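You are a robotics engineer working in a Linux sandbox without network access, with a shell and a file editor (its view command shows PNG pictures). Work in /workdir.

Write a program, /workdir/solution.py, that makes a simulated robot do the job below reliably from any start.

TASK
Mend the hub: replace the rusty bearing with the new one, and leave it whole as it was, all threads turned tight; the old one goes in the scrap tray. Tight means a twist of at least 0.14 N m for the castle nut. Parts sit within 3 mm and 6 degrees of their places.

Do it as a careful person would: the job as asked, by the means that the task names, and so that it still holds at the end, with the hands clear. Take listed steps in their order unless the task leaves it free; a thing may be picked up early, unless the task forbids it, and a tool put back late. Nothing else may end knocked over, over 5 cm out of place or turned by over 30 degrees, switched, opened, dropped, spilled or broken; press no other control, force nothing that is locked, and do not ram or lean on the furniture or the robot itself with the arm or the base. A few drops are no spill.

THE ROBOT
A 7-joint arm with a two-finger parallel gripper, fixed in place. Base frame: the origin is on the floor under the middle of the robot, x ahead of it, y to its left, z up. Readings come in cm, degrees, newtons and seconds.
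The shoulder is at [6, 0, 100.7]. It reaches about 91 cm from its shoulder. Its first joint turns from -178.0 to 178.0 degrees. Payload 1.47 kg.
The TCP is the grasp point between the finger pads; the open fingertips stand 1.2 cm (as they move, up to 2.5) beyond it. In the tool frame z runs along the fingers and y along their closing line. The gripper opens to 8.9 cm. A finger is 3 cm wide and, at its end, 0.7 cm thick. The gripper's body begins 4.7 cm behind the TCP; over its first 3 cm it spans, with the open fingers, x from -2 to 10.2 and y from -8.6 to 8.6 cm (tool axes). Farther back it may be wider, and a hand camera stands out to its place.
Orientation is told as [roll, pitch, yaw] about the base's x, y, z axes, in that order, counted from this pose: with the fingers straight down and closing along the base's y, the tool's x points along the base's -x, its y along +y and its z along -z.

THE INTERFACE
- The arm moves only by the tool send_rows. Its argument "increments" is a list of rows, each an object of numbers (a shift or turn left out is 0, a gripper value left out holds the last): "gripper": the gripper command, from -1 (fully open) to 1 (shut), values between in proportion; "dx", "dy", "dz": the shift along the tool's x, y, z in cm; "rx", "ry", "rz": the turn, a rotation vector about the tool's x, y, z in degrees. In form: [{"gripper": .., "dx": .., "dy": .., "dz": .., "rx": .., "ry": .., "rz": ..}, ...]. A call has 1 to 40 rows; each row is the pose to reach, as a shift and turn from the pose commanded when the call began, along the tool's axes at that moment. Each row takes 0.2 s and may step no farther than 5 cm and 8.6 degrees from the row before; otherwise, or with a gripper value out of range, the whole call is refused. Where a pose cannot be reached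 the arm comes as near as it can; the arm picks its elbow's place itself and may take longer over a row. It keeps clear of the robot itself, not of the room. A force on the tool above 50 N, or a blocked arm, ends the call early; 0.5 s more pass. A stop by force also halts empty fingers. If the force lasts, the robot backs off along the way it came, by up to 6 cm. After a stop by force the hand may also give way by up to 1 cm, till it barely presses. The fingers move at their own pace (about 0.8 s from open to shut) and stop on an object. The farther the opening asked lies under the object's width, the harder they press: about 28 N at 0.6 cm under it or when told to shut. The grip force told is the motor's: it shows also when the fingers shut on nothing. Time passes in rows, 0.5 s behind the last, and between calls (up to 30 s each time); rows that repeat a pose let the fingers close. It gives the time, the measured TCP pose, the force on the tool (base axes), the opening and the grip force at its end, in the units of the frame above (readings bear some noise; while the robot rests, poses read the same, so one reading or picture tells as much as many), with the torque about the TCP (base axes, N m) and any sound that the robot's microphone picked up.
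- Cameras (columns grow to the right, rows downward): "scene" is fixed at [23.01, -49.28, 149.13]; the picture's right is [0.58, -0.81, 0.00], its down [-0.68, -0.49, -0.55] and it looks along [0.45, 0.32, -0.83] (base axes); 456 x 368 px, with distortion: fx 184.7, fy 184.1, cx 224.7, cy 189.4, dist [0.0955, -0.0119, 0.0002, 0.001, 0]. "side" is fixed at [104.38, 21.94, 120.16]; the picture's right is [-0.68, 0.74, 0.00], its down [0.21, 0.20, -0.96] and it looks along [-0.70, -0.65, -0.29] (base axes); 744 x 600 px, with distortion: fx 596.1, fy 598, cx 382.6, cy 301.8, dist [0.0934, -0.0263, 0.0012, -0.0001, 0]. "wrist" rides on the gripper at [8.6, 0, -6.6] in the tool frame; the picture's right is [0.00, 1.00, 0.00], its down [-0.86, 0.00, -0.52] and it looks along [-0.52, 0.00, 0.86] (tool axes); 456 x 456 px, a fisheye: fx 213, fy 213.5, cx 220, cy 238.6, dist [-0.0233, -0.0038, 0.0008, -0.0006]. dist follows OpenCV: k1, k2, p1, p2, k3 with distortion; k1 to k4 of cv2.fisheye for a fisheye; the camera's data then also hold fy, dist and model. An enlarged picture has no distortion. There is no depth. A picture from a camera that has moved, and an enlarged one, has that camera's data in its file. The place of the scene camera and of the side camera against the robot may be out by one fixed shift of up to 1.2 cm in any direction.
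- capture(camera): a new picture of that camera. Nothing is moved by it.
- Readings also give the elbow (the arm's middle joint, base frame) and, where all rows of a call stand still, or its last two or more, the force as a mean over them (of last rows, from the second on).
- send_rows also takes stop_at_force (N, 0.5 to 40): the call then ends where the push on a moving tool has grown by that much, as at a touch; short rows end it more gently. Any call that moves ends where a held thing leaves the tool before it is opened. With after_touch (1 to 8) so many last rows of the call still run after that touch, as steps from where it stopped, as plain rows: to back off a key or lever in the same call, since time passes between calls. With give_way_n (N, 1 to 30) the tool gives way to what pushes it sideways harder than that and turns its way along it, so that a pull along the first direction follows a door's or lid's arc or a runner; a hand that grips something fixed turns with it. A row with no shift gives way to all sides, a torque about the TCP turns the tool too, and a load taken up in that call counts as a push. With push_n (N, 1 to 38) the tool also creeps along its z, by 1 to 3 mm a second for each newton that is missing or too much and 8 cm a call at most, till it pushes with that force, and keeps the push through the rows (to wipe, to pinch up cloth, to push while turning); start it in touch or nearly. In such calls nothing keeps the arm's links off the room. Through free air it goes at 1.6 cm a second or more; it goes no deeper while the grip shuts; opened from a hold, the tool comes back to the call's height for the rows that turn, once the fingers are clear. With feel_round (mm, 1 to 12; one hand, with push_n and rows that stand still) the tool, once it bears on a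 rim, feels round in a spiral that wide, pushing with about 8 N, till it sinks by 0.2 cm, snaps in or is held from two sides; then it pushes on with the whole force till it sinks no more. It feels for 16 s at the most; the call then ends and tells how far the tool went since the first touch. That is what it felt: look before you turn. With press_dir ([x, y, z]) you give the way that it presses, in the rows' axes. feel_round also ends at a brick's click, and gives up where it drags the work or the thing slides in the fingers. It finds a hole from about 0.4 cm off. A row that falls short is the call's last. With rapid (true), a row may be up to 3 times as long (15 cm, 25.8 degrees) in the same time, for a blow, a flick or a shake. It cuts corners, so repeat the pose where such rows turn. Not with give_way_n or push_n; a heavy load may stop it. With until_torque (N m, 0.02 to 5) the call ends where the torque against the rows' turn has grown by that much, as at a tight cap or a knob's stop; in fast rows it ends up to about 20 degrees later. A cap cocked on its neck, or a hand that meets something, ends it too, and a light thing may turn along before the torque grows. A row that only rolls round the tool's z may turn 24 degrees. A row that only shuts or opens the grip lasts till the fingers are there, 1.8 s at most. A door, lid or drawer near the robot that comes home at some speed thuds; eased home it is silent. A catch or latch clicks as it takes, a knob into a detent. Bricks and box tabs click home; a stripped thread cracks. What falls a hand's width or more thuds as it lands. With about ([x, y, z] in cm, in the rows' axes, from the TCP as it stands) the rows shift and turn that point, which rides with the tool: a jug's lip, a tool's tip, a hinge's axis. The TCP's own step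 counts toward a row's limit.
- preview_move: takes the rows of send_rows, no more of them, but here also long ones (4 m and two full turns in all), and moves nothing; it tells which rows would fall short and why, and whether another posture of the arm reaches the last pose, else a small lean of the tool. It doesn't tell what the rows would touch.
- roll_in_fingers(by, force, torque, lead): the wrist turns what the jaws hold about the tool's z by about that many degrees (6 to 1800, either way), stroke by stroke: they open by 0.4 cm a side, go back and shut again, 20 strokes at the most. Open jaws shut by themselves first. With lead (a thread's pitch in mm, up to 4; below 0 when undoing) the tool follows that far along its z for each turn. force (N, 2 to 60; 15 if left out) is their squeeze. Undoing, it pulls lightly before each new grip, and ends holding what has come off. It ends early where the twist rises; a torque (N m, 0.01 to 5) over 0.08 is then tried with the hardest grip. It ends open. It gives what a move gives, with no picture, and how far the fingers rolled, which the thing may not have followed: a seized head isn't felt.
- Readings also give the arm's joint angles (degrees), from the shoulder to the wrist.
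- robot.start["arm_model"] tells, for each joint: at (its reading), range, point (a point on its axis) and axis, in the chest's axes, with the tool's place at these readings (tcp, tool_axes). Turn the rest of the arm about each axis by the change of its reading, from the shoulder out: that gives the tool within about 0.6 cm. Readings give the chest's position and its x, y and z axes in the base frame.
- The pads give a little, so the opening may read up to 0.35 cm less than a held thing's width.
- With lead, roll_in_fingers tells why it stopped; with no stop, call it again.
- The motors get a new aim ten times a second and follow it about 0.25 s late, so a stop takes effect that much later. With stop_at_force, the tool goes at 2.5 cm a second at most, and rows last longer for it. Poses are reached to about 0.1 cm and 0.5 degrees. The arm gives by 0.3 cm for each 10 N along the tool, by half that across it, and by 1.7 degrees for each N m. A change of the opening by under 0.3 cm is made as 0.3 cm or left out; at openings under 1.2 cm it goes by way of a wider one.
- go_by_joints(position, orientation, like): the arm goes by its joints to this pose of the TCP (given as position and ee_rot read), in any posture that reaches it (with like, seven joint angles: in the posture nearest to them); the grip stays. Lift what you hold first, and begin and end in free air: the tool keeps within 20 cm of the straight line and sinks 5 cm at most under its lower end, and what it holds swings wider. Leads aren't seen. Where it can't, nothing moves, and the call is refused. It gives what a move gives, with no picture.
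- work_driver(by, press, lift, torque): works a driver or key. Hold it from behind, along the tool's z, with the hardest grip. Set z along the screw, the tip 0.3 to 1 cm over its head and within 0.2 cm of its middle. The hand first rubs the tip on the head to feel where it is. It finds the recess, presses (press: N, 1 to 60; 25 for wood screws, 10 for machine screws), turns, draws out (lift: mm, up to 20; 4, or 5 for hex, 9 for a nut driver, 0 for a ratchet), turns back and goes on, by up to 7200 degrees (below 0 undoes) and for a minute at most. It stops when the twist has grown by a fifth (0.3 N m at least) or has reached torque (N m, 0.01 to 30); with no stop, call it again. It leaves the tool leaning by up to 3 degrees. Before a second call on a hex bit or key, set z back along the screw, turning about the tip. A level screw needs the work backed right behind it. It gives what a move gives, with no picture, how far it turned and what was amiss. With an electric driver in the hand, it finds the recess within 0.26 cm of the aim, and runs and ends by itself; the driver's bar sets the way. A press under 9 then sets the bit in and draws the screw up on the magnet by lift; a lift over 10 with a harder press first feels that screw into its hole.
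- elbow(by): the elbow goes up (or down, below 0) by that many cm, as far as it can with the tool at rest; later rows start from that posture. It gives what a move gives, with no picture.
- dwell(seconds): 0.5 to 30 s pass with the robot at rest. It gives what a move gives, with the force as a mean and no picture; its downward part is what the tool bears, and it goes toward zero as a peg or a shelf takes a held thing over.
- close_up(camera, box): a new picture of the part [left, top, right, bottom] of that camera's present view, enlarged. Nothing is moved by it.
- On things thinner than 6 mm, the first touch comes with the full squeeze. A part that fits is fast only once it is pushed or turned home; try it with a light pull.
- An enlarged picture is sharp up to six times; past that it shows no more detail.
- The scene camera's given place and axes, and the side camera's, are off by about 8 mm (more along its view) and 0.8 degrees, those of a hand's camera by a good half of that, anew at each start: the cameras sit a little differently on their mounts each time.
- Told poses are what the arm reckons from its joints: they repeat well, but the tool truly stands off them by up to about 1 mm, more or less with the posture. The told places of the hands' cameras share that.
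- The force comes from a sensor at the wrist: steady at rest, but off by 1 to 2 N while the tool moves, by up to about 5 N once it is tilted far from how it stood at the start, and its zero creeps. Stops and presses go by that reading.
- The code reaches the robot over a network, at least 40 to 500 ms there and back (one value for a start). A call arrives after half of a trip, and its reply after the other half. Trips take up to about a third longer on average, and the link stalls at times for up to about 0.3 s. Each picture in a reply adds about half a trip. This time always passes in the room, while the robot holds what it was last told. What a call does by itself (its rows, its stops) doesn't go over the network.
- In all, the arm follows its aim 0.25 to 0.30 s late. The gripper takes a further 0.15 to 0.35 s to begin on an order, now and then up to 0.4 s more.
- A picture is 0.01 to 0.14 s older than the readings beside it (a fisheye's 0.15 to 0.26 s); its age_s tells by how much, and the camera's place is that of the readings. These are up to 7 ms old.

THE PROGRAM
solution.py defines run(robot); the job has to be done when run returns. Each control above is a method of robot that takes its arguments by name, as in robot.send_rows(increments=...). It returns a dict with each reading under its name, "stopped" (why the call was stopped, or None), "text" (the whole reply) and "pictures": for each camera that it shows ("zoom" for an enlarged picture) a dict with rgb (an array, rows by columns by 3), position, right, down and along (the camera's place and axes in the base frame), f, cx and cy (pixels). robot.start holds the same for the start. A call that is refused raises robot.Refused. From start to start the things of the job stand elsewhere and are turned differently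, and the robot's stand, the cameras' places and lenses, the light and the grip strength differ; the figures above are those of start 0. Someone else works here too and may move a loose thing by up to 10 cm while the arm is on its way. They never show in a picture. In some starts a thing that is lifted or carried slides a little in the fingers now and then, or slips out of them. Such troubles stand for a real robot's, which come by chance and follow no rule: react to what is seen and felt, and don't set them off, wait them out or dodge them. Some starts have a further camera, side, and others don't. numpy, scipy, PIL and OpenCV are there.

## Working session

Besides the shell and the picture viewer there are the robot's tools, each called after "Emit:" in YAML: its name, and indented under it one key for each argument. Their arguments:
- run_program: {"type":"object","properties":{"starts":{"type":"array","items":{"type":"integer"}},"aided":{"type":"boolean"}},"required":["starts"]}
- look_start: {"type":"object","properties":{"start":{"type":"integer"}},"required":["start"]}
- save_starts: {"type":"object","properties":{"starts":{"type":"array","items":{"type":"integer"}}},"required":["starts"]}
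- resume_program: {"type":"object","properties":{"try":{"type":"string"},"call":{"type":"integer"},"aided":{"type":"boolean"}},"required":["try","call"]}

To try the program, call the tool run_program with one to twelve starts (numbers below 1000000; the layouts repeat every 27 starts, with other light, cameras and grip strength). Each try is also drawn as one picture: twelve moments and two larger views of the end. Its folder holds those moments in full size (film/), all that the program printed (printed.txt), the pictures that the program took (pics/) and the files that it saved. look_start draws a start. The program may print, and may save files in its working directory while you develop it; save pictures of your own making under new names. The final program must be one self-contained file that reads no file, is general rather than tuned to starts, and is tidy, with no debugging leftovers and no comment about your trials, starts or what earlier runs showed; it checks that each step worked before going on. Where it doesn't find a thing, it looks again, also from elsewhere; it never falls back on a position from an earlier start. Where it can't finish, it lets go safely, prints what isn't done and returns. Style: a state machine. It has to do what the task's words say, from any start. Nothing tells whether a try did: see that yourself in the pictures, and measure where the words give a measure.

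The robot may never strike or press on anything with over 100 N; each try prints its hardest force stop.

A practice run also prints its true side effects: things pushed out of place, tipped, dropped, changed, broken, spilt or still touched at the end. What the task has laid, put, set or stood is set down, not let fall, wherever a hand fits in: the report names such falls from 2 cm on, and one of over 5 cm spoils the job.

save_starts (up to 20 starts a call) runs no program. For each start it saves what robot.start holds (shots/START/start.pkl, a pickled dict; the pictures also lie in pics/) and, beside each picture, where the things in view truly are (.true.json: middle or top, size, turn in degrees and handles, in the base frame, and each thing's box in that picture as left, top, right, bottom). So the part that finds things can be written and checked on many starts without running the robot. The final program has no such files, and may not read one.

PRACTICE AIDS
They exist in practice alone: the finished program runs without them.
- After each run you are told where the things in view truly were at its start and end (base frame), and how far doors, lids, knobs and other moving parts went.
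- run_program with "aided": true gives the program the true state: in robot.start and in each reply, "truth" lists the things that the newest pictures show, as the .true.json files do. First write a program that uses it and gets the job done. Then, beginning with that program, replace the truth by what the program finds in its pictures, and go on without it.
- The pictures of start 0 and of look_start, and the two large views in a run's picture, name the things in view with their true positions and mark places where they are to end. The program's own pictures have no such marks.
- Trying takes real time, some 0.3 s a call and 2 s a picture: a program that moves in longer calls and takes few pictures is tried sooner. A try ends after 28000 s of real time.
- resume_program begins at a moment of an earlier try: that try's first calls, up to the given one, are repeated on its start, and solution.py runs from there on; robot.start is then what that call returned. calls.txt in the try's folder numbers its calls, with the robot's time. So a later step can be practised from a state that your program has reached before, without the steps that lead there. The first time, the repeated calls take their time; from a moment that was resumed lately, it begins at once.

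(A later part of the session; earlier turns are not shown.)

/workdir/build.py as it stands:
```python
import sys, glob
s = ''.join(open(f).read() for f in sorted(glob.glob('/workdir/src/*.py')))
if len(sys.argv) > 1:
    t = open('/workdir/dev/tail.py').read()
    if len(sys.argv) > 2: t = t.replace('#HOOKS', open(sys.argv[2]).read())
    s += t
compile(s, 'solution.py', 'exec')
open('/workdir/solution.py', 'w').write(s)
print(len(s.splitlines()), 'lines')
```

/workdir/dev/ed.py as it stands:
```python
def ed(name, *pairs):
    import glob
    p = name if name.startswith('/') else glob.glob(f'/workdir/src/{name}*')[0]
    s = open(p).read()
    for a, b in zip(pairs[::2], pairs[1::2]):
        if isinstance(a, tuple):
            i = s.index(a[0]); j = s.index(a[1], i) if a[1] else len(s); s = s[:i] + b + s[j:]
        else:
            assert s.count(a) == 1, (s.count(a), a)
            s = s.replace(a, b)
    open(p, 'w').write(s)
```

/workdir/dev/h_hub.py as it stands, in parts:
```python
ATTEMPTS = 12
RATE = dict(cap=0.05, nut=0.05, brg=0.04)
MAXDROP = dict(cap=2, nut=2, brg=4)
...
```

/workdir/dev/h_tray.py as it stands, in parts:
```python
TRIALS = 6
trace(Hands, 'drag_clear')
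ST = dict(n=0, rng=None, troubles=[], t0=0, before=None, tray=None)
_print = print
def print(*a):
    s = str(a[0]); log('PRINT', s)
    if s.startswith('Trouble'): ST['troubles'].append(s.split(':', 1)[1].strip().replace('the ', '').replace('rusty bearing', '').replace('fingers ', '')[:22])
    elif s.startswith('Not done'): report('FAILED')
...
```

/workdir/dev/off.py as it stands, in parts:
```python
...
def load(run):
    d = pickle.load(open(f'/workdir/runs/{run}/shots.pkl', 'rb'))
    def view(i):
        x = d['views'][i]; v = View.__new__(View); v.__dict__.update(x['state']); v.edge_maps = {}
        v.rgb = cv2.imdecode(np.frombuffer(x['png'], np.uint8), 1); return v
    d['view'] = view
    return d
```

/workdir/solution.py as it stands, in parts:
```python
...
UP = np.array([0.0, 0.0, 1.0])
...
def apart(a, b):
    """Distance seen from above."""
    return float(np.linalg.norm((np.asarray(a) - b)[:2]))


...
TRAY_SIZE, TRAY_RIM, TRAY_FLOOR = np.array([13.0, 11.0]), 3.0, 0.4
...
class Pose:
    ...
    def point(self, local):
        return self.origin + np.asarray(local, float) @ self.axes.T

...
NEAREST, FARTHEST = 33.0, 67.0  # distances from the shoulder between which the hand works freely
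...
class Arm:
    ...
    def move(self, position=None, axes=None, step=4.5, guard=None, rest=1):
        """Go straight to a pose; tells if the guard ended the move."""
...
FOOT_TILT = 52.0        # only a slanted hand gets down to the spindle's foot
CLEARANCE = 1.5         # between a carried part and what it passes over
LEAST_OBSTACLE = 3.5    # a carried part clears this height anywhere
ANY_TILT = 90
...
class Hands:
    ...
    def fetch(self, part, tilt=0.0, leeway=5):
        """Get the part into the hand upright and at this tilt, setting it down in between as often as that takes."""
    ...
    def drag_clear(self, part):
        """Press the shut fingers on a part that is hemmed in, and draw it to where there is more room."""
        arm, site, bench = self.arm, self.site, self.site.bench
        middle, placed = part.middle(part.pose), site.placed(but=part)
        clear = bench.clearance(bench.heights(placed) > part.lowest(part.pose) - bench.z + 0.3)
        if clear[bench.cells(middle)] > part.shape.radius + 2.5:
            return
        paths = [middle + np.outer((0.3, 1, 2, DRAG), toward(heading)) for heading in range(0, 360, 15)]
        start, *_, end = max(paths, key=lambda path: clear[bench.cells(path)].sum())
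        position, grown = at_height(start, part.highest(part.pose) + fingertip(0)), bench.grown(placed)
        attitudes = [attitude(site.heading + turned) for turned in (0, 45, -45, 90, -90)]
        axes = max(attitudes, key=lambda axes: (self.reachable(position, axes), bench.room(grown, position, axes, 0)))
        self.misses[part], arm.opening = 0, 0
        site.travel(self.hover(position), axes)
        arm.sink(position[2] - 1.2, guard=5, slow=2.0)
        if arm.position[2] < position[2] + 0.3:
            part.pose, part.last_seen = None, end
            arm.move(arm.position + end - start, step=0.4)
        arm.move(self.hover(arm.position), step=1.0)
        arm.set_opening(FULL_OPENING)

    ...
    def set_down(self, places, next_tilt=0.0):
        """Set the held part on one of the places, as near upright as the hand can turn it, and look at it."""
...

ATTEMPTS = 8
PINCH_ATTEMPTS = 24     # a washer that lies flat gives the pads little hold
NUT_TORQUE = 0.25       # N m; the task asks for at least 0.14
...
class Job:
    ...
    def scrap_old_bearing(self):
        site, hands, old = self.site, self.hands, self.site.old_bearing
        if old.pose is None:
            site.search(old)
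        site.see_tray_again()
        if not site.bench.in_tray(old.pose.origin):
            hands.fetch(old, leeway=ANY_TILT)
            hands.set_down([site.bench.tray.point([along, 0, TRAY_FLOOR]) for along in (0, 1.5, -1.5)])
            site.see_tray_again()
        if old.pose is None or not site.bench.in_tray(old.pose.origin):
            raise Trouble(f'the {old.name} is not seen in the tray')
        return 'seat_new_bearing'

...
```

```bash
cd /workdir; grep -n "drag_clear" runs/066_start32/log.txt; n=$(grep -n "> drag_clear" runs/066_start32/log.txt | sed -n 1p | cut -d: -f1); sed -n "$((n-3)),$((n+30))p" runs/066_start32/log.txt | sed -E 's/ j \[[^]]*\]//; s/ T \[[^]]*\]//' | cut -c1-220
```

```text
506: > drag_clear rusty bearing t 804.5
674: > drag_clear rusty bearing t 977.2
844: > drag_clear rusty bearing t 1153.9
 > see_tray [1] t 804.5
 < see_tray True
   tray [ 44.44 -42.82  73.96] 35.53767776489258 {'name': 'scrap', 'top': [44.4, -43.0, 74.4], 'size': [12.4, 10.4], 'yaw': -145.0}
 > drag_clear rusty bearing t 804.5
  send 4  t: 808.8 p [42.75,-34.31,91.97] r [0.1,0.0,134.7] F [0.9,-0.5,-0.2] w 0.0 ff 22.6  miss [-0.07  0.06  0.01]
  send 10 7 t: 811.8 p [42.74,-34.33,87.93] r [0.1,0.0,134.7] F [0.9,-0.6,0.0] w 0.0 ff 22.6  miss [-0.08  0.04 -0.02]
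  send 14 6 t: 815.5 p [42.69,-34.31,81.77] r [0.1,0.0,134.7] F [0.5,-0.4,0.2] w 0.0 ff 22.8  miss [-0.13  0.06  0.02]
  send 15 5 t: 818.5 p [42.71,-34.36,80.78] r [0.1,0.0,134.7] F [0.4,-0.2,0.7] w 0.0 ff 22.7 stopped in row 11: TOUCH 
  send 18  t: 823.0 p [39.07,-32.22,80.8] r [0.1,0.0,134.7] F [0.9,-0.7,0.0] w 0.0 ff 22.7  miss [-0.    0.04  0.02]
  send 12  t: 826.3 p [39.03,-32.24,87.78] r [0.1,0.0,134.7] F [0.7,-0.6,-0.1] w 0.0 ff 23.1  miss [-0.04  0.02 -0.  ]
  send 3  t: 828.6 p [39.02,-32.24,87.76] r [0.1,0.0,134.7] F [0.8,-0.6,0.1] mF [0.7,-0.61,-0.09] w 8.87 ff 0.1  miss [-0.05  0.02 -0.02]
 > pick rusty bearing 0.0 t 828.6
 > straddle rusty bearing 0.0 t 828.6
 > search rusty bearing t 828.6
 > examine rusty bearing [ 39.31 -32.38  73.96] t 828.6
  send 4  t: 830.8 p [39.07,-32.26,91.95] r [0.1,0.0,134.7] F [0.8,-0.6,-0.3] w 8.87 ff 0.1  miss [-0.    0.   -0.01]
  send 2  t: 832.2 p [40.73,-33.79,91.93] r [0.1,0.0,135.2] F [0.7,-0.6,0.1] w 8.87 ff 0.1  miss [ 0.01  0.01 -0.03]
  send 17  t: 839.0 p [40.97,-31.17,92.0] r [-0.1,-0.1,-144.8] F [0.9,-0.7,-0.1] w 8.87 ff 0.0  miss [0.03 0.07 0.04]
    fit best brg s 0.022 [ 38.83 -34.39  73.86] moved [-0.48 -2.   -0.11] tilt 0 yaw 2 err [-4.27  0.21 -1.44] true tilt 97 yaw 178.0 #66
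    fit best brg s 0.040 [ 38.18 -34.57  75.02] moved [-0.79 -2.19  0.1 ] tilt 25 yaw -4 err [-4.58  0.   -0.35] true tilt 97 yaw 178.0 #66
    fit best brg s 0.041 [ 41.48 -33.56  75.66] moved [ 1.57 -1.18 -0.04] tilt 50 yaw -173 err [-2.22  0.96  0.08] true tilt 97 yaw 178.0 #66
    fit best brg s 0.081 [ 41.94 -34.59  75.48] moved [ 2.5  -1.47 -0.59] tilt 68 yaw 90 err [-1.16  0.75 -0.32] true tilt 97 yaw 178.0 #66
    fit best brg s 0.057 [ 40.49 -32.7   75.55] moved [ 1.79 -0.83 -0.67] tilt 83 yaw -50 err [-2.1   1.28 -0.46] true tilt 97 yaw 178.0 #66
    fit best brg s 0.062 [ 41.61 -31.29  76.78] moved [2.17 0.3  0.54] tilt 90 yaw -92 err [-1.52  2.51  0.68] true tilt 97 yaw 178.0 #66
    fit best brg s 0.063 [ 41.76 -33.76  75.42] moved [ 1.85 -0.87 -0.81] tilt 97 yaw -50 err [-1.85  1.45 -0.78] true tilt 97 yaw 178.0 #66
    fit best brg s 0.079 [ 38.93 -33.52  76.16] moved [ 0.31 -0.88 -0.33] tilt 114 yaw -173 err [-3.45  1.17 -0.27] true tilt 97 yaw 178.0 #66
    fit best brg s 0.055 [ 38.67 -34.22  76.57] moved [-0.63 -2.4   0.06] tilt 135 yaw 82 err [-4.51 -0.18 -0.1 ] true tilt 97 yaw 178.0 #66
    fit best brg s 0.037 [ 38.81 -34.14  76.76] moved [-0.5  -1.46  0.61] tilt 158 yaw -87 err [-4.31  0.76 -0.08] true tilt 97 yaw 178.0 #66
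    fit best brg s 0.039 [ 38.6  -34.54  75.99] moved [-0.71 -2.15  0.43] tilt 180 yaw 173 err [-4.5   0.06 -0.91] true tilt 97 yaw 178.0 #66
    fit examine brg s 0.031 [ 38.39 -34.48  74.69] moved [-0.44 -0.1   0.72] tilt 15 yaw 10 err [-4.53  0.02 -0.64] true tilt 97 yaw 178.0 #66
    fit examine brg s 0.045 [ 38.14 -34.63  74.85] moved [-0.04 -0.05 -0.17] tilt 24 yaw -4 err [-4.63 -0.05 -0.52] true tilt 97 yaw 178.0 #66
    fit examine brg s 0.041 [ 42.01 -33.38  75.57] moved [ 0.53  0.18 -0.14] tilt 70 yaw -175 err [-1.79  0.93 -0.26] true tilt 97 yaw 178.0 #66
    fit examine brg s 0.151 [ 42.15 -34.47  75.55] moved [ 0.21  0.12 -0.52] tilt 73 yaw 63 err [-0.91  0.89 -0.32] true tilt 97 yaw 178.0 #66
    fit examine brg s 0.057 [ 40.43 -32.8   75.84] moved [-0.06 -0.09 -0.38] tilt 92 yaw -174 err [-2.27  1.11 -0.28] true tilt 97 yaw 178.0 #66
```

```bash
cd /workdir; cat runs/066_start27/printed.txt; grep -n "no place" runs/066_start27/log.txt | head -3; n=$(grep -n "no place" runs/066_start27/log.txt | sed -n 1p | cut -d: -f1); sed -n "$((n-32)),$((n+3))p" runs/066_start27/log.txt | sed -E 's/ T \[[^]]*\]//; s/ miss.*//' | cut -c1-220; grep -m1 "tray \[" runs/066_start27/log.txt; grep -m1 "tray \[" runs/066_start17/log.txt
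```

```text
1 gap 2.3 tilt 0: FAILED 766s tray 0.0/0 there is no place for ,there is no place for ,there is no place for ,there is no place for ,there is no place for ,there is no place for ,there is no place for ,there is no place for 
639:PRINT Trouble with laying the rusty bearing in the scrap tray: there is no place for the rusty bearing
640:STATE recover there is no place for the rusty bearing t 811.5
719:PRINT Trouble with laying the rusty bearing in the scrap tray: there is no place for the rusty bearing
  send 14 4 t: 784.1 p [44.01,-50.47,77.72] r [0.0,-0.1,119.9] F [0.5,0.1,-0.8] w 6.04 ff 0.1 j [-33.7,47.5,-25.8,84.3,23.6,53.7,-6.3] 
  send 8 3 t: 786.5 p [44.03,-50.42,76.7] r [0.0,-0.1,119.9] F [0.4,0.2,-0.6] w 6.04 ff 0.1 j [-33.9,48.4,-25.5,84.4,23.9,52.7,-6.4] 
  send 4  t: 788.0 p [44.07,-50.51,76.73] r [0.0,-0.1,119.9] F [0.4,0.1,-0.7] mF [0.41,0.2,-0.63] w 6.04 ff 0.1 j [-34.0,48.6,-25.4,84.1,23.9,52.8,-6.4] 
  send 4  t: 789.6 p [43.97,-50.54,76.63] r [0.0,-0.1,119.9] F [0.3,0.2,-0.4] mF [0.33,0.19,-0.45] w 6.04 ff 0.0 j [-34.1,48.7,-25.4,84.2,24.0,52.7,-6.5] 
  send 4  t: 791.1 p [44.06,-50.51,76.72] r [0.0,-0.1,119.9] F [0.4,0.4,-0.7] mF [0.32,0.36,-0.58] w 6.04 ff 0.0 j [-34.0,48.6,-25.4,84.1,23.9,52.8,-6.4] 
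  send 3  t: 793.6 p [44.05,-50.49,76.74] r [0.0,0.0,119.9] F [0.2,0.3,-0.5] mF [0.31,0.23,-0.45] w 4.44 ff 22.1 j [-33.9,48.5,-25.5,84.2,23.9,52.7,-6.4] 
 > lift t 793.6
  send 5  t: 795.4 p [44.04,-50.51,81.88] r [0.0,0.0,119.9] F [0.4,0.3,-1.7] w 4.44 ff 21.5 j [-33.2,43.9,-26.9,83.3,21.7,58.1,-5.2] 
    fit check_grasp brg s 0.293 [ 44.06 -50.46  79.24] moved [ 0.03  0.02 -0.11] tilt 1 yaw -0 err [ 0.26 -0.07  0.14] true tilt 0 yaw 124.0 #62
    fit check_grasp brg s 0.490 [ 43.86 -50.24  78.97] moved [-0.2   0.23 -0.27] tilt 1 yaw -0 err [ 0.06  0.15 -0.13] true tilt 0 yaw 124.0 #62
    fit check_grasp brg s 0.490 [ 43.86 -50.24  78.97] moved [-0. -0.  0.] tilt 1 yaw -0 err [ 0.06  0.15 -0.13] true tilt 0 yaw 124.0 #62
    fit check_grasp brg s 0.490 [ 43.86 -50.24  78.98] moved [-0.  0.  0.] tilt 1 yaw -0 err [ 0.06  0.15 -0.13] true tilt 0 yaw 124.0 #62
  send 2  t: 798.4 p [44.0,-50.49,82.23] r [0.0,0.0,120.0] F [0.5,0.2,-1.8] w 4.44 ff 21.8 j [-33.2,43.5,-27.1,83.3,21.6,58.4,-5.2] 
    fit check_grasp brg s 0.503 [ 43.83 -50.21  79.35] moved [0.02 0.01 0.03] tilt 1 yaw -0 err [ 0.04  0.18 -0.15] true tilt 0 yaw 124.0 #63
    fit check_grasp brg s 0.503 [ 43.83 -50.21  79.35] moved [ 0.   -0.    0.01] tilt 1 yaw -0 err [ 0.04  0.18 -0.15] true tilt 0 yaw 124.0 #63
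    fit check_grasp brg s 0.503 [ 43.83 -50.21  79.35] moved [ 0. -0.  0.] tilt 1 yaw -0 err [ 0.04  0.18 -0.15] true tilt 0 yaw 124.0 #63
    fit check_grasp brg s 0.504 [ 43.83 -50.2   79.35] moved [-0.    0.01 -0.  ] tilt 1 yaw -0 err [ 0.03  0.19 -0.15] true tilt 0 yaw 124.0 #63
 > choose_place [3] 0 0.0 t 799.7
  preview: would fall short: row 1 (row 1: the arm is stretched; short by 1.2 cm and 1.0 degrees; another posture of the arm reaches the last pose)
  preview: would fall short: row 1 (row 1: the arm is stretched; short by 1.5 cm and 2.0 degrees; another posture of the arm reaches the last pose)
  preview: would fall short: row 1 (row 1: the arm is stretched; short by 1.0 cm and 1.0 degrees; another posture of the arm reaches the last pose)
 > go_home t 799.7
  send 5  t: 802.7 p [43.97,-50.48,92.28] r [0.0,-0.1,120.0] F [0.3,0.2,-1.8] w 4.44 ff 21.8 j [-33.2,37.4,-28.9,76.2,18.1,70.9,-2.9] 
  send 13  t: 806.1 p [44.46,-23.1,108.19] r [0.0,0.0,120.0] F [0.3,0.4,-1.6] w 4.44 ff 21.7 j [-6.6,-6.4,-22.8,104.5,-2.5,81.4,31.1] 
  go_b 0  t: 807.5 p [44.62,-23.26,108.16] r [-0.1,20.0,134.8] F [0.5,0.2,-1.4] w 4.44 ff 21.8 j [-11.6,-21.2,-14.4,124.8,-13.8,57.4,24.8]  
  preview: would fall short: row 1 (row 1: the arm is stretched; short by 1.3 cm and 1.0 degrees; another posture of the arm reaches the last pose)
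  preview: would fall short: row 1, 2 (row 1: the arm is stretched; short by 1.6 cm and 1.0 degrees; another posture of the arm reaches the last pose)
  preview: would fall short: row 1 (row 1: the arm is stretched; short by 1.0 cm and 1.0 degrees; another posture of the arm reaches the last pose)
 > go_home t 807.5
  send 2  t: 809.3 p [44.62,-23.27,108.19] r [-0.1,20.0,134.7] F [0.4,0.1,-1.4] mF [0.48,0.2,-1.33] w 4.44 ff 22.5 j [-11.6,-21.2,-14.5,124.7,-13.7,57.4,24.8] 
  send 2  t: 810.5 p [44.62,-23.27,108.25] r [-0.1,20.0,134.7] F [0.4,0.2,-1.3] w 4.44 ff 22.0 j [-11.6,-21.2,-14.5,124.6,-13.7,57.5,24.8] 
  go_b 0  t: 811.5 p [44.62,-23.27,108.24] r [-0.1,20.0,134.7] F [0.3,0.2,-1.2] w 4.44 ff 22.4 j [-11.6,-21.2,-14.5,124.6,-13.7,57.5,24.8]  
PRINT Trouble with laying the rusty bearing in the scrap tray: there is no place for the rusty bearing
STATE recover there is no place for the rusty bearing t 811.5
 > let_go t 811.5
 > lift t 811.5
 > see_tray [10] t 57.5
 > see_tray [10] t 60.4
```

```bash
cd /workdir; ls shots | head -40 | tr '\n' ' '; python - <<'E'
import json,glob,pickle,numpy as np
out=[]
for d in sorted(glob.glob('shots/*'),key=lambda s:int(s.split('/')[1])):
    st=pickle.load(open(d+'/start.pkl','rb'))
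    sh=np.add(st['chest position'],st['arm_model']['point'][1])
    T={}
    for f in glob.glob(d+'/**/*.true.json',recursive=True):
        j=json.load(open(f))
        for t in (j if isinstance(j,list) else j.get('things',[])): T[t['name']]=t
    if 'scrap' in T:
        h=T.get('flanged hub body',{}).get('centre',[0,0,0]); nb=T.get('new bearing',{}).get('centre',[0,0,0])
        out.append((d,round(float(np.linalg.norm(np.array(T['scrap']['top'][:2])-sh[:2])),1),round(float(np.linalg.norm(np.array(h[:2])-sh[:2])),1),round(float(np.linalg.norm(np.array(nb[:2])-sh[:2])),1)))
for o in out: print(o)
E
```

```text
0 1 10 11 12 13 132 135 14 15 16 17 18 19 2 20 21 22 23 24 25 26 3 4 5 6 7 8 9 ('shots/0', 71.0, 69.6, 56.5)
('shots/1', 53.3, 62.2, 48.7)
('shots/2', 66.3, 57.2, 52.0)
('shots/3', 66.0, 69.0, 66.7)
('shots/4', 68.8, 65.6, 54.6)
('shots/5', 57.6, 67.1, 61.4)
('shots/6', 53.2, 64.4, 62.0)
('shots/7', 69.7, 67.1, 59.0)
('shots/8', 59.8, 60.4, 42.8)
('shots/9', 55.0, 57.9, 42.9)
('shots/10', 65.4, 67.1, 49.3)
('shots/11', 55.5, 65.8, 65.4)
('shots/12', 62.7, 60.4, 48.0)
('shots/13', 65.0, 64.7, 52.4)
('shots/14', 59.8, 68.8, 54.9)
('shots/15', 61.3, 66.8, 54.6)
('shots/16', 58.1, 69.6, 64.7)
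('shots/17', 70.9, 67.1, 57.7)
('shots/18', 58.3, 62.3, 42.8)
('shots/19', 58.8, 60.4, 47.3)
('shots/20', 55.0, 60.4, 41.7)
('shots/21', 55.6, 58.9, 43.1)
('shots/22', 64.5, 68.8, 59.7)
('shots/23', 69.1, 64.7, 53.4)
('shots/24', 60.8, 64.7, 66.1)
('shots/25', 63.6, 67.1, 50.9)
('shots/26', 53.8, 66.9, 62.0)
('shots/132', 60.8, 64.7, 66.1)
('shots/135', 71.0, 69.6, 56.5)
```

```bash
cd /workdir/dev; cat > /tmp/e.py <<'E'
from ed import ed
ed('g_', """            part.pose, part.last_seen = None, end
            arm.move(arm.position + end - start, step=0.4)
""", """            part.pose, part.last_seen = None, end
            arm.move(arm.position - 0.2 * UP)
            arm.move(arm.position + end - start, step=0.4)
""",
"""CLEARANCE = 1.5 """, """FAR_TILT = 25.0         # a slanted hand reaches further, too
CLEARANCE = 1.5 """)
ed('h_', "ATTEMPTS = 8\n", "ATTEMPTS = 12\n",
"""            hands.fetch(old, leeway=ANY_TILT)
            hands.set_down([site.bench.tray.point([along, 0, TRAY_FLOOR]) for along in (0, 1.5, -1.5)])
""", """            tilt = FAR_TILT if apart(site.bench.tray.origin, self.arm.shoulder) > FARTHEST else 0.0
            hands.fetch(old, tilt, ANY_TILT)
            hands.set_down([site.bench.tray.point([along, 0, TRAY_FLOOR]) for along in (0, 1.5, -1.5)], tilt)
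""")
E
PYTHONPATH=. python /tmp/e.py; cd ..; python build.py dev dev/h_tray.py; wc -l solution.py
```

```text
2061 lines
2061 solution.py
```

Emit:
run_program:
  starts: [27,17,32,28,4,23,7,10]
  aided: true

```text
start 27: the program ran to its end; ended at 578 s after 273 calls; force stops 0; side effects: th worn is still touched; picture: runs/067_start27/film.png
truly, at the start (base frame, cm): new bearing middle [46.5, -39.4, 74.8], turned -29.0 degrees; flanged hub body middle [62.2, -41.0, 80.6], turned -135.0 degrees; dust cap middle [62.2, -41.0, 85.5], turned -135.0 degrees; scrap top [49.9, -55.8, 74.4], turned -151.0 degrees; finned cylinder middle [36.8, -29.7, 77.3], turned -45.0 degrees
truly, at the end (base frame, cm): new bearing middle [46.5, -39.4, 74.8], turned -29.0 degrees; flanged hub body middle [52.8, -20.2, 77.2], turned -135.0 degrees; outer bearing middle [52.9, -20.2, 80.6], turned -135.0 degrees; spindle washer middle [52.8, -20.2, 81.6], turned -135.0 degrees; toothed lock washer middle [52.8, -20.2, 81.9], turned -135.0 degrees; castle nut middle [36.8, -53.2, 74.8], turned -135.0 degrees; dust cap middle [32.3, -45.9, 76.2], turned -135.0 degrees; rusty bearing middle [49.9, -55.7, 80.1], turned -135.0 degrees; scrap top [49.9, -55.8, 74.4], turned -151.0 degrees; scrap tray middle [49.9, -55.8, 75.5], turned -151.0 degrees; leaflet middle [72.9, -68.5, 87.3], turned -141.0 degrees; finned cylinder middle [36.8, -29.7, 77.3], turned -45.0 degrees
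no stage place

start 17: the program ran to its end; ended at 580 s after 277 calls; force stops 0; side effects: th worn is still touched; picture: runs/067_start17/film.png
truly, at the start (base frame, cm): new bearing middle [45.9, -41.7, 74.8], turned 106.0 degrees; flanged hub body middle [65.8, -30.4, 80.6], turned -135.0 degrees; dust cap middle [65.8, -30.4, 85.5], turned -135.0 degrees; scrap top [58.8, -47.3, 74.4], turned -127.0 degrees
truly, at the end (base frame, cm): new bearing middle [45.9, -41.7, 74.8], turned 106.0 degrees; flanged hub body middle [56.3, -9.4, 77.2], turned -135.0 degrees; castle nut middle [42.9, -51.1, 74.8], turned 45.0 degrees; dust cap middle [52.3, -28.5, 76.2], turned -135.0 degrees; rusty bearing middle [58.8, -47.3, 79.7], turned -133.0 degrees; scrap top [58.8, -47.3, 74.4], turned -127.0 degrees; scrap tray middle [58.8, -47.3, 75.5], turned -127.0 degrees; leaflet middle [82.9, -55.2, 87.3], turned -141.0 degrees; finned cylinder middle [40.3, -19.1, 77.3], turned -45.0 degrees
no stage place

start 32: the program ran to its end; ended at 1331 s after 597 calls; force stops 0; side effects: none; picture: runs/067_start32/film.png
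truly, at the start (base frame, cm): new bearing middle [55.9, -35.7, 74.8], turned -148.0 degrees; flanged hub body middle [65.8, -30.4, 80.6], turned -135.0 degrees; dust cap middle [65.8, -30.4, 85.5], turned -135.0 degrees; scrap top [44.4, -42.9, 74.4], turned -145.0 degrees; finned cylinder middle [40.3, -19.1, 77.3], turned -45.0 degrees; copper head gasket middle [67.2, 2.2, 74.1], turned -125.0 degrees
truly, at the end (base frame, cm): new bearing middle [56.4, -35.8, 74.8], turned -148.0 degrees; flanged hub body middle [56.3, -9.0, 77.2], turned -135.0 degrees; outer bearing middle [56.4, -9.1, 80.6], turned -135.0 degrees; spindle washer middle [56.5, -9.1, 81.6], turned -135.0 degrees; toothed lock washer middle [56.4, -9.1, 81.9], turned -135.0 degrees; castle nut middle [54.9, -19.6, 74.8], turned 45.0 degrees; dust cap middle [43.8, -4.5, 76.2], turned -134.0 degrees; rusty bearing middle [48.9, -42.4, 76.4], turned 152.0 degrees; scrap top [44.3, -42.9, 74.4], turned -144.0 degrees; finned cylinder middle [40.3, -19.1, 77.3], turned -45.0 degrees; copper head gasket middle [67.2, 2.2, 74.1], turned -125.0 degrees
1 gap 4.9 tilt 0: ok 137s tray 0.0/0 
2 gap 3.8 tilt 0: ok 95s tray 0.0/0 
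3 gap 1.5 tilt 57: ok 88s tray 0.0/0 
4 gap 0.0 tilt 37: ok 27s tray 0.0/0 
stage pick failed

start 28: the program ran to its end; ended at 1360 s after 744 calls; force stops 0; side effects: none; picture: runs/067_start28/film.png
truly, at the start (base frame, cm): new bearing middle [47.9, 24.8, 74.8], turned -8.0 degrees; flanged hub body middle [63.0, 25.0, 80.6], turned -90.0 degrees; dust cap middle [63.0, 25.0, 85.5], turned -90.0 degrees; scrap top [59.1, 4.2, 74.4], turned -163.0 degrees; finned cylinder middle [37.0, 15.0, 77.3], turned 0.0 degrees; copper head gasket middle [41.0, 49.0, 74.1], turned -80.0 degrees
truly, at the end (base frame, cm): new bearing middle [47.9, 24.8, 74.8], turned -8.0 degrees; flanged hub body middle [72.0, -9.0, 77.2], turned -90.0 degrees; outer bearing middle [72.1, -8.9, 80.6], turned -90.0 degrees; spindle washer middle [72.2, -8.8, 81.6], turned -90.0 degrees; toothed lock washer middle [72.2, -8.8, 81.9], turned -90.0 degrees; castle nut middle [60.5, 39.0, 74.8], turned 90.0 degrees; dust cap middle [52.5, 17.5, 76.2], turned -90.0 degrees; rusty bearing middle [59.2, 3.8, 75.2], turned -176.0 degrees; scrap top [59.2, 3.7, 74.4], turned -165.0 degrees; scrap tray middle [59.2, 3.7, 75.5], turned -165.0 degrees; finned cylinder middle [37.0, 15.0, 77.3], turned 0.0 degrees; leaflet middle [90.1, 27.8, 87.3], turned -83.0 degrees
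1 gap 4.5 tilt 0: ok 76s tray 0.0/0 
2 gap 2.0 tilt 44: ok 82s tray 0.0/0 
3 gap 4.3 tilt 0: ok 77s tray 0.0/0 
4 gap 2.6 tilt 0: ok 78s tray 0.0/0 
5 gap 5.2 tilt 0: ok 121s tray 0.0/0 
6 gap 4.0 tilt 0: ok 83s tray 0.0/0

start 4: the program ran to its end; ended at 1337 s after 732 calls; force stops 0; side effects: none; picture: runs/067_start4/film.png
truly, at the start (base frame, cm): new bearing middle [35.8, -45.8, 74.8], turned 92.0 degrees; flanged hub body middle [62.2, -33.9, 80.6], turned -135.0 degrees; dust cap middle [62.2, -33.9, 85.5], turned -135.0 degrees; scrap top [49.2, -53.6, 74.4], turned -132.0 degrees; finned cylinder middle [36.8, -22.6, 77.3], turned -45.0 degrees
truly, at the end (base frame, cm): new bearing middle [35.8, -45.8, 74.8], turned 92.0 degrees; flanged hub body middle [52.9, -12.9, 77.2], turned -135.0 degrees; dust cap middle [48.2, -34.9, 76.2], turned -135.0 degrees; rusty bearing middle [49.4, -53.5, 75.2], turned 0.0 degrees; scrap top [49.3, -53.8, 74.4], turned -133.0 degrees; scrap tray middle [49.3, -53.8, 75.5], turned -133.0 degrees; finned cylinder middle [36.8, -22.6, 77.3], turned -45.0 degrees; leaflet middle [77.4, -60.7, 87.3], turned -138.0 degrees
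1 gap 1.6 tilt 54: ok 94s tray 0.0/0 
2 gap 1.7 tilt 48: ok 94s tray 0.0/0 
3 gap 2.7 tilt 0: ok 73s tray 0.0/0 
4 gap 2.6 tilt 0: ok 73s tray 0.0/0 
5 gap 4.0 tilt 0: ok 77s tray 0.0/0 
6 gap 1.6 tilt 54: ok 92s tray 0.0/0

start 23: the program ran to its end; ended at 1406 s after 789 calls; force stops 0; side effects: none; picture: runs/067_start23/film.png
truly, at the start (base frame, cm): new bearing middle [49.9, -30.4, 74.8], turned 164.0 degrees; flanged hub body middle [58.7, -37.5, 80.6], turned -135.0 degrees; dust cap middle [58.7, -37.5, 85.5], turned -135.0 degrees; scrap top [47.4, -55.3, 74.4], turned 145.0 degrees
truly, at the end (base frame, cm): new bearing middle [49.9, -30.4, 74.8], turned 164.0 degrees; flanged hub body middle [26.8, -39.7, 77.2], turned -135.0 degrees; outer bearing middle [26.9, -39.7, 80.6], turned -134.0 degrees; spindle washer middle [27.0, -39.7, 81.6], turned -134.0 degrees; toothed lock washer middle [27.0, -39.7, 81.9], turned -134.0 degrees; castle nut middle [45.5, -39.2, 74.8], turned -135.0 degrees; dust cap middle [67.8, -25.1, 76.2], turned -135.0 degrees; rusty bearing middle [50.5, -16.6, 74.8], turned 105.0 degrees; scrap top [47.8, -55.8, 74.4], turned 144.0 degrees; finned cylinder middle [33.2, -26.2, 77.3], turned -45.0 degrees; copper head gasket middle [60.1, -4.9, 74.1], turned -125.0 degrees
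1 gap 1.9 tilt 50: ok 96s tray 0.0/0 
2 gap 3.3 tilt 0: ok 189s tray 0.0/0 did not close on 
3 gap 3.8 tilt 0: ok 82s tray 0.0/0 
4 gap 1.3 tilt 57: ok 98s tray 0.0/0 
5 gap 2.8 tilt 0: ok 82s tray 0.0/0

start 7: the program ran to its end; ended at 1074 s after 603 calls; force stops 0; side effects: none; picture: runs/067_start7/film.png
truly, at the start (base frame, cm): new bearing middle [37.9, -49.6, 74.8], turned 101.0 degrees; flanged hub body middle [65.8, -30.4, 80.6], turned -135.0 degrees; dust cap middle [65.8, -30.4, 85.5], turned -135.0 degrees; scrap top [55.1, -49.4, 74.4], turned -135.0 degrees; finned cylinder middle [40.3, -19.1, 77.3], turned -45.0 degrees
truly, at the end (base frame, cm): new bearing middle [37.9, -49.6, 74.8], turned 101.0 degrees; flanged hub body middle [55.8, -9.8, 77.2], turned -135.0 degrees; outer bearing middle [55.9, -9.9, 80.6], turned -134.0 degrees; spindle washer middle [56.1, -9.9, 81.6], turned -134.0 degrees; toothed lock washer middle [56.1, -9.9, 81.9], turned -134.0 degrees; castle nut middle [52.7, -36.3, 74.8], turned 43.0 degrees; dust cap middle [51.8, -28.9, 76.2], turned -134.0 degrees; rusty bearing middle [55.3, -49.5, 75.2], turned 100.0 degrees; scrap top [55.3, -49.5, 74.4], turned -135.0 degrees; scrap tray middle [55.3, -49.5, 75.5], turned -135.0 degrees; leaflet middle [79.8, -54.5, 87.3], turned -138.0 degrees; finned cylinder middle [40.3, -19.1, 77.3], turned -45.0 degrees
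2 gap 1.6 tilt 51: ok 87s tray 0.0/0 
4 gap 2.8 tilt 0: ok 79s tray 0.0/0 
6 gap 1.6 tilt 51: ok 82s tray 0.0/0

start 10: the program ran to its end; ended at 1689 s after 952 calls; force stops 0; side effects: none; picture: runs/067_start10/film.png
truly, at the start (base frame, cm): new bearing middle [43.8, -31.6, 74.8], turned -38.0 degrees; flanged hub body middle [65.8, -30.4, 80.6], turned -135.0 degrees; dust cap middle [65.8, -30.4, 85.5], turned -135.0 degrees; scrap top [55.3, -42.9, 74.4], turned -148.0 degrees; finned cylinder middle [40.3, -19.1, 77.3], turned -45.0 degrees
truly, at the end (base frame, cm): new bearing middle [43.8, -31.6, 74.8], turned -38.0 degrees; flanged hub body middle [55.8, -9.9, 77.2], turned -134.0 degrees; outer bearing middle [55.9, -10.0, 80.6], turned -134.0 degrees; spindle washer middle [56.0, -10.0, 81.6], turned -134.0 degrees; toothed lock washer middle [56.0, -10.0, 81.9], turned -134.0 degrees; castle nut middle [42.4, -40.6, 74.8], turned 45.0 degrees; dust cap middle [54.3, -27.9, 76.2], turned -135.0 degrees; rusty bearing middle [55.7, -43.1, 75.2], turned -179.0 degrees; scrap top [55.5, -43.1, 74.4], turned -148.0 degrees; scrap tray middle [55.5, -43.1, 75.5], turned -148.0 degrees; leaflet middle [76.1, -56.4, 87.3], turned -138.0 degrees; finned cylinder middle [40.3, -19.1, 77.3], turned -45.0 degrees
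1 gap 5.8 tilt 180: ok 127s tray 0.0/0 
2 gap 2.9 tilt 97: ok 189s tray 0.0/0 
3 gap 2.7 tilt 0: ok 69s tray 0.0/0 
4 gap 3.5 tilt 0: ok 74s tray 0.0/0 
5 gap 1.8 tilt 48: ok 86s tray 0.0/0 
6 gap 2.4 tilt 97: ok 303s tray 0.0/0 part slipped out of fi
```

```bash
cd /workdir; cat dev/h_resume.py; awk '{print}' runs/066_start32/calls.txt | grep -nE " (79[0-9]|80[0-9])\.[0-9]" | head -20; cat runs/066_start32/printed.txt; grep -n "PRINT\|STAGED" runs/066_start32/log.txt | cut -c1-250
```

```text
KNOWN = {'132': ([58.67, -37.46, 74.01], -45.017, [0.11, -0.1, -0.26, -0.13, 0.2, 0.28]),
         '135': ([62.11, -40.89, 73.9], -45.16, [-0.59, -0.02, 0.13, 0.1, -0.07, -0.1])}
WHICH = 'XXX'
_spy = Spy.__init__
def spy(s, robot):
    _spy(s, robot)
    s.start = dict(pickle.load(open(f'/workdir/shots/{WHICH}/start.pkl', 'rb')), **{k: v for k, v in robot.start.items() if k != 'pictures'})
Spy.__init__ = spy
def find_hub(self):
    site, arm = self.site, self.arm
    foot, heading, mount = KNOWN[WHICH]
    arm.mount_error = np.array(mount)
    site.set_hub(Pose(np.add(foot, HUB_SEAT * UP), turn(heading * UP)))
    site.hub.pose = site.cap.pose = None
    site.survey()
    for part, name in ((site.hub, 'flanged hub body'), (site.cap, 'dust cap'), (site.nut, 'castle nut'), (site.new_bearing, 'new bearing')):
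        t = TRUTH[name]
        site.note(part, Pose(at_height(t['centre'], site.bench.z), turn(t['yaw'] * UP)))
    site.first_views = [site.views[0]][:0] or site.views[:0]
    site.old_bearing.last_seen = np.array(TRUTH['rusty bearing']['centre'])
    log('TRUTH', TRUTH['rusty bearing'], TRUTH.get('scrap tray'))
    return 'scrap_old_bearing'
Job.find_hub = find_hub
Job.seat_new_bearing = lambda self: 'done'
_likely = Site.likely_places
def likely(self, part, colour):
    if not self.first_views:
        self.first_views = [View(dict(self.arm.robot.start['pictures']['scene']))]
    return _likely(self, part, colour)
Site.likely_places = likely
320:320 790.2 s send_rows
321:321 791.6 s send_rows
322:322 794.8 s send_rows
323:323 798.9 s go_by_joints
324:324 799.3 s preview_move
325:325 803.0 s send_rows
326:326 804.5 s dwell
327:327 804.9 s capture
328:328 805.6 s preview_move
329:329 806.0 s preview_move
330:330 806.3 s preview_move
331:331 806.7 s preview_move
332:332 807.1 s preview_move
333:333 808.8 s send_rows
1 gap 2.0 tilt 97: FAILED 885s tray 1.5/-3 were stopped above ,were stopped above ,DRAG,were stopped above ,were stopped above ,DRAG,were stopped above ,were stopped above ,DRAG,were stopped above ,part slipped out of fi
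340:STAGED 1 ({'name': 'rusty bearing', 'centre': [43.1, -34.6, 76.1], 'size': [4.6, 4.6, 1.6], 'yaw': 178.0, 'tilt': 97, 'foot_top_z': [72.8, 79.4]}, {'name': 'scrap', 'top': [44.4, -42.9, 74.4], 'size': [12.4, 10.4], 'yaw': -145.0})
468:PRINT Trouble with laying the rusty bearing in the scrap tray: the fingers were stopped above the rusty bearing
492:PRINT Trouble with laying the rusty bearing in the scrap tray: the fingers were stopped above the rusty bearing
634:PRINT Trouble with laying the rusty bearing in the scrap tray: the fingers were stopped above the rusty bearing
660:PRINT Trouble with laying the rusty bearing in the scrap tray: the fingers were stopped above the rusty bearing
804:PRINT Trouble with laying the rusty bearing in the scrap tray: the fingers were stopped above the rusty bearing
830:PRINT Trouble with laying the rusty bearing in the scrap tray: the fingers were stopped above the rusty bearing
972:PRINT Trouble with laying the rusty bearing in the scrap tray: the fingers were stopped above the rusty bearing
1208:PRINT Trouble with laying the rusty bearing in the scrap tray: the part slipped out of the fingers
1217:PRINT Not done
```

Emit:
save_starts:
  starts: [32]

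```text
shots/32: start.pkl, pics/000_scene.true.json, pics/000_wrist.true.json, pics/000_side.true.json
```

```bash
cd /workdir; grep -m2 "   foot" runs/066_start32/log.txt; sed -n 440,468p runs/066_start32/log.txt | sed -E 's/ j \[[^]]*\]//; s/ T \[[^]]*\]//; s/ miss.*//' | cut -c1-200
```

```text
   foot [ 65.81 -30.38  73.96] heading -44.97454747029562 mount [ 0.08  0.22 -0.08 -0.14  0.08 -0.07]
   foot [ 65.77 -30.39  73.96] heading -44.97454747029562 mount [ 0.08  0.22 -0.08 -0.14  0.08 -0.07]
    fit examine brg s 0.167 [ 43.28 -35.28  76.29] moved [0. 0. 0.] tilt 47 yaw 64 err [ 0.37 -0.13  0.74] true tilt 97 yaw 178.0 #59
    fit examine brg s 0.228 [ 43.39 -36.54  76.04] moved [ 0.11 -0.03 -0.02] tilt 67 yaw 80 err [-0.13 -1.33  0.25] true tilt 97 yaw 178.0 #59
    fit examine brg s 0.270 [ 42.96 -33.89  76.18] moved [ 0.07 -0.04 -0.01] tilt 79 yaw -50 err [-0.04 -0.07  0.23] true tilt 97 yaw 178.0 #59
    fit examine brg s 0.427 [ 43.22 -35.31  76.25] moved [0.05 0.03 0.01] tilt 98 yaw -83 err [0.04 0.07 0.03] true tilt 97 yaw 178.0 #59
    fit examine brg s 0.426 [ 43.22 -35.31  76.26] moved [0.05 0.03 0.02] tilt 98 yaw -84 err [0.04 0.07 0.04] true tilt 97 yaw 178.0 #59
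    fit examine brg s 0.338 [ 43.26 -35.51  76.34] moved [ 0.01  0.   -0.  ] tilt 103 yaw -76 err [ 0.07 -0.14  0.06] true tilt 97 yaw 178.0 #59
    fit examine brg s 0.138 [ 43.23 -35.06  76.3 ] moved [ 0.01  0.02 -0.01] tilt 150 yaw -43 err [-0.25 -0.33 -0.49] true tilt 97 yaw 178.0 #59
    fit examine brg s 0.162 [ 43.11 -34.99  75.97] moved [ 0.03 -0.04  0.  ] tilt 165 yaw -54 err [-0.18 -0.3  -0.9 ] true tilt 97 yaw 178.0 #59
    fit examine brg s 0.161 [ 43.11 -34.99  75.99] moved [ 0.01 -0.02  0.  ] tilt 165 yaw 179 err [-0.17 -0.3  -0.88] true tilt 97 yaw 178.0 #59
    fit best brg s 0.427 [ 43.22 -35.31  76.25] moved [0.05 0.03 0.01] tilt 98 yaw -83 err [0.04 0.07 0.03] true tilt 97 yaw 178.0 #59
 < examine True
  send 17  t: 716.2 p [43.4,-41.32,91.9] r [-0.4,-0.2,135.0] F [0.8,-0.3,0.5] w 7.71 ff 0.0 
 > see_tray [1] t 717.6
 < see_tray True
   tray [ 44.42 -42.84  73.96] 35.53767776489258 {'name': 'scrap', 'top': [44.4, -42.9, 74.4], 'size': [12.4, 10.4], 'yaw': -145.0}
 > pick rusty bearing 0.0 t 717.6
 > straddle rusty bearing 0.0 t 717.6
 > choose_way rusty bearing 0.0 t 717.6
 < choose_way Way(heading=95.77703658946486, tilt=25, spare=1.6)
  send 29  t: 725.4 p [43.08,-33.71,91.89] r [0.3,25.1,-84.2] F [1.2,-0.9,0.5] w 6.12 ff 0.1 
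  send 18 7 t: 729.9 p [43.1,-33.72,83.83] r [0.3,25.1,-84.2] F [1.1,-0.6,0.6] w 6.12 ff 0.0 
    fit fit_turned brg s 0.311 [ 43.14 -35.29  76.25] moved [-0.08  0.02  0.  ] tilt 98 yaw -84 err [-0.04  0.1   0.03] true tilt 97 yaw 178.0 #62
  send 2  t: 733.3 p [43.06,-33.64,83.84] r [0.3,25.1,-84.7] F [1.2,-0.6,0.7] w 6.12 ff 0.0 
  send 4  t: 735.0 p [43.0,-33.77,83.94] r [-0.3,24.9,-85.0] F [1.2,-1.1,0.5] mF [1.11,-0.86,0.64] w 6.12 ff 0.0 
  send 4  t: 736.8 p [42.95,-33.69,83.96] r [0.3,25.1,-84.7] F [0.9,-0.8,0.4] mF [0.92,-0.75,0.51] w 6.12 ff 0.1 
  send 4  t: 738.5 p [43.1,-33.74,83.84] r [-0.2,24.9,-85.0] F [1.0,-0.6,0.8] mF [0.97,-0.75,0.7] w 6.12 ff 0.0 
  send 14 4 t: 742.2 p [43.06,-33.69,77.81] r [-0.3,24.9,-85.0] F [1.1,-0.9,0.6] w 6.12 ff 0.2 
  send 8 3 t: 743.7 p [43.07,-33.69,77.69] r [-0.2,24.9,-85.0] F [1.0,-0.7,0.7] w 6.12 ff 0.0 stopped in row 3: TOUCH 
PRINT Trouble with laying the rusty bearing in the scrap tray: the fingers were stopped above the rusty bearing
```

```bash
cd /workdir; python - <<'E'
s=open('dev/h_resume.py').read()
s=s.replace("KNOWN = {","KNOWN = {'32': ([65.77, -30.39, 73.96], -44.975, [0.08, 0.22, -0.08, -0.14, 0.08, -0.07]),\n         ")
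open('dev/h_resume.py','w').write(s)
open('/tmp/h.py','w').write(s.replace('XXX','32')+"\ntrace(Hands, 'drag_clear')\n")
E
python build.py dev /tmp/h.py
```

```text
2029 lines
```

Emit:
resume_program:
  try: "066_start32"
  call: 323
  aided: true

```text
start 32: the program ran to its end; ended at 1006 s after 111 calls; force stops 0; side effects: none; picture: runs/069_start32/film.png
truly, at the start (base frame, cm): new bearing middle [55.9, -35.7, 74.8], turned -148.0 degrees; flanged hub body middle [65.8, -30.4, 80.6], turned -135.0 degrees; dust cap middle [65.8, -30.4, 85.5], turned -135.0 degrees; scrap top [44.4, -42.9, 74.4], turned -145.0 degrees; finned cylinder middle [40.3, -19.1, 77.3], turned -45.0 degrees; copper head gasket middle [67.2, 2.2, 74.1], turned -125.0 degrees
truly, at the end (base frame, cm): new bearing middle [55.9, -35.7, 74.8], turned -148.0 degrees; flanged hub body middle [56.3, -8.5, 77.2], turned -136.0 degrees; outer bearing middle [56.4, -8.6, 80.6], turned -135.0 degrees; spindle washer middle [56.4, -8.6, 81.6], turned -136.0 degrees; toothed lock washer middle [56.4, -8.6, 81.9], turned -136.0 degrees; castle nut middle [55.4, -19.4, 74.8], turned -135.0 degrees; dust cap middle [43.3, -4.3, 76.2], turned -135.0 degrees; rusty bearing middle [44.4, -43.0, 75.2], turned 0.0 degrees; scrap top [44.4, -43.1, 74.4], turned -146.0 degrees; scrap tray middle [44.4, -43.1, 75.5], turned -146.0 degrees; finned cylinder middle [40.3, -19.1, 77.3], turned -45.0 degrees; leaflet middle [77.8, -48.8, 87.3], turned -137.0 degrees
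The hub is mended.
```

```bash
cd /workdir; grep -c drag_clear runs/069_start32/log.txt; sed -i "s/    return 'scrap_old_bearing'/    self.hands.misses[site.old_bearing] = 2\n    return 'scrap_old_bearing'/" /tmp/h.py; python build.py dev /tmp/h.py
```

```text
0
2030 lines
```

Emit:
resume_program:
  try: "066_start32"
  call: 323
  aided: true

```text
start 32: the program ran to its end; ended at 959 s after 88 calls; force stops 0; side effects: none; picture: runs/070_start32/film.png
truly, at the start (base frame, cm): new bearing middle [55.9, -35.7, 74.8], turned -148.0 degrees; flanged hub body middle [65.8, -30.4, 80.6], turned -135.0 degrees; dust cap middle [65.8, -30.4, 85.5], turned -135.0 degrees; scrap top [44.4, -42.9, 74.4], turned -145.0 degrees; finned cylinder middle [40.3, -19.1, 77.3], turned -45.0 degrees; copper head gasket middle [67.2, 2.2, 74.1], turned -125.0 degrees
truly, at the end (base frame, cm): new bearing middle [55.9, -35.7, 74.8], turned -148.0 degrees; flanged hub body middle [56.3, -8.5, 77.2], turned -136.0 degrees; outer bearing middle [56.4, -8.6, 80.6], turned -135.0 degrees; spindle washer middle [56.4, -8.6, 81.6], turned -136.0 degrees; toothed lock washer middle [56.4, -8.6, 81.9], turned -136.0 degrees; castle nut middle [55.4, -19.4, 74.8], turned -135.0 degrees; dust cap middle [43.3, -4.3, 76.2], turned -135.0 degrees; rusty bearing middle [44.4, -42.9, 75.2], turned 166.0 degrees; scrap top [44.4, -43.0, 74.4], turned -145.0 degrees; scrap tray middle [44.4, -43.0, 75.5], turned -145.0 degrees; finned cylinder middle [40.3, -19.1, 77.3], turned -45.0 degrees; leaflet middle [77.8, -48.8, 87.3], turned -137.0 degrees
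The hub is mended.
```

```bash
cd /workdir; n=$(grep -n "> drag_clear" runs/070_start32/log.txt | sed -n 1p | cut -d: -f1); sed -n "$n,\$p" runs/070_start32/log.txt | grep -v "fit examine\|fit check\|fit best brg s 0.[012]" | sed -E 's/ j \[[^]]*\]//; s/ T \[[^]]*\]//; s/ miss.*//' | cut -c1-170 | head -32
```

```text
 > drag_clear rusty bearing t 850.5
  send 4  t: 855.3 p [42.74,-34.29,91.97] r [-0.1,0.0,134.9] F [0.9,-0.7,-0.1] w 0.0 ff 12.8 
  send 10 7 t: 858.2 p [42.8,-34.33,87.89] r [-0.1,0.0,135.0] F [0.8,-0.4,0.0] w 0.0 ff 19.5 
  send 14 6 t: 862.0 p [42.75,-34.3,81.71] r [0.0,0.0,135.0] F [0.8,-0.3,-0.1] w 0.0 ff 19.7 
  send 15 5 t: 864.9 p [42.8,-34.34,80.79] r [0.0,0.0,135.0] F [0.8,-0.3,0.2] w 0.0 ff 19.2 stopped in row 10: TOUCH 
  send 2  t: 866.2 p [42.83,-34.37,80.79] r [0.0,0.2,135.0] F [0.2,0.3,3.7] w 0.0 ff 19.2 
  send 18  t: 870.8 p [39.07,-32.22,80.64] r [-0.1,0.0,134.9] F [0.9,-0.5,0.1] w 0.0 ff 19.9 
  send 12  t: 874.1 p [39.14,-32.22,87.54] r [-0.1,0.1,135.0] F [0.9,-0.4,-0.3] w 0.0 ff 20.2 
  send 3  t: 876.6 p [39.16,-32.22,87.63] r [-0.1,0.1,135.0] F [0.9,-0.5,-0.2] mF [0.83,-0.51,-0.1] w 8.84 ff 0.0 
 > pick rusty bearing 0.0 t 876.6
 > straddle rusty bearing 0.0 t 876.6
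 > search rusty bearing t 876.6
 > examine rusty bearing [ 39.27 -32.39  73.96] t 876.6
  send 4  t: 878.8 p [39.12,-32.18,91.95] r [0.0,0.1,135.0] F [0.9,-0.3,0.1] w 8.84 ff 0.0 
  send 2  t: 880.1 p [40.64,-33.74,91.97] r [-0.1,0.0,135.0] F [0.7,-0.3,0.1] w 8.84 ff 0.1 
  send 17  t: 886.9 p [40.88,-31.19,91.97] r [0.2,0.0,-145.2] F [1.0,-0.6,0.1] w 8.84 ff 0.0 
    fit best brg s 0.310 [ 41.96 -31.75  75.71] moved [-0.01  0.01 -0.01] tilt 169 yaw 1 err [-0.1   0.05  0.13] true tilt 180 yaw 166.0 #8
 < examine True
 > choose_way rusty bearing 0.0 t 888.4
 < choose_way Way(heading=np.float64(-44.974999999999994), tilt=0.0, spare=1.6)
  send 17  t: 902.0 p [42.48,-32.46,91.97] r [0.1,-0.1,134.9] F [1.0,-0.3,-0.1] w 6.03 ff 0.0 
  send 18 7 t: 906.5 p [42.56,-32.45,83.65] r [0.1,-0.1,134.9] F [0.8,-0.6,0.1] w 6.03 ff 0.0 
    fit fit_turned brg s 0.231 [ 41.96 -31.82  75.71] moved [ 0.   -0.07  0.  ] tilt 169 yaw 1 err [-0.1  -0.02  0.13] true tilt 180 yaw 166.0 #10
  send 2  t: 909.9 p [42.5,-32.59,83.66] r [0.1,-0.1,134.9] F [1.1,-0.5,0.1] w 6.03 ff 0.0 
  send 4  t: 911.6 p [42.51,-32.59,83.67] r [0.1,-0.1,134.9] F [1.1,-0.4,0.0] mF [1.01,-0.38,0.09] w 6.03 ff 0.0 
  send 14 4 t: 915.4 p [42.56,-32.55,77.66] r [0.1,-0.1,134.9] F [1.0,-0.7,0.1] w 6.03 ff 0.0 
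  send 8 3 t: 917.9 p [42.54,-32.55,76.7] r [0.1,-0.1,134.9] F [0.9,-0.5,0.1] w 6.03 ff 0.1 
  send 3  t: 920.0 p [42.55,-32.55,76.73] r [0.1,-0.1,134.9] F [1.2,-0.2,0.7] mF [1.01,-0.4,0.48] w 4.55 ff 22.8 
 > lift t 920.0
  send 6  t: 922.1 p [42.57,-32.5,81.78] r [0.1,-0.1,134.9] F [0.9,-0.1,-0.9] w 4.55 ff 22.6 
  send 2  t: 925.6 p [42.57,-32.51,82.06] r [0.1,-0.1,134.9] F [1.0,-0.5,-0.9] w 4.55 ff 22.6 
 > choose_place [3] 2.0 0.0 t 927.1
```

```bash
cd /workdir; python build.py; awk 'length>120' solution.py; python -m pyflakes solution.py 2>/dev/null; grep -niE "truth|trial|debug|start [0-9]|open\(" solution.py; cp solution.py dev/solution_v2.py; rm -rf dev/src_v2; cp -r src dev/src_v2; head -30 solution.py
```

```text
1892 lines
"""Replace the hub's rusty inner bearing.

The robot finds the hub, calibrates its wrist camera on it and maps the bench. It takes off the dust
cap and the castle nut, lifts off the hub with the outer bearing and the washers riding in it, lays
the rusty bearing in the scrap tray, seats the new one and builds everything up again. Each state
looks before it acts and checks what it did; a part that was dropped or moved is searched for.

Lengths are in cm, angles in degrees, forces in N.
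"""
import collections
import contextlib
import dataclasses
import functools
import itertools
import math

import cv2
import numpy as np
from scipy.spatial.transform import Rotation

# ---------------------------------------------------------------- geometry

UP = np.array([0.0, 0.0, 1.0])
FLAT = np.array([1.0, 1.0, 0.0])
TOOL_ZERO = np.diag([-1.0, 1.0, -1.0])


def unit(v):
    return v / (np.linalg.norm(v, axis=-1, keepdims=True) + 1e-12)
```

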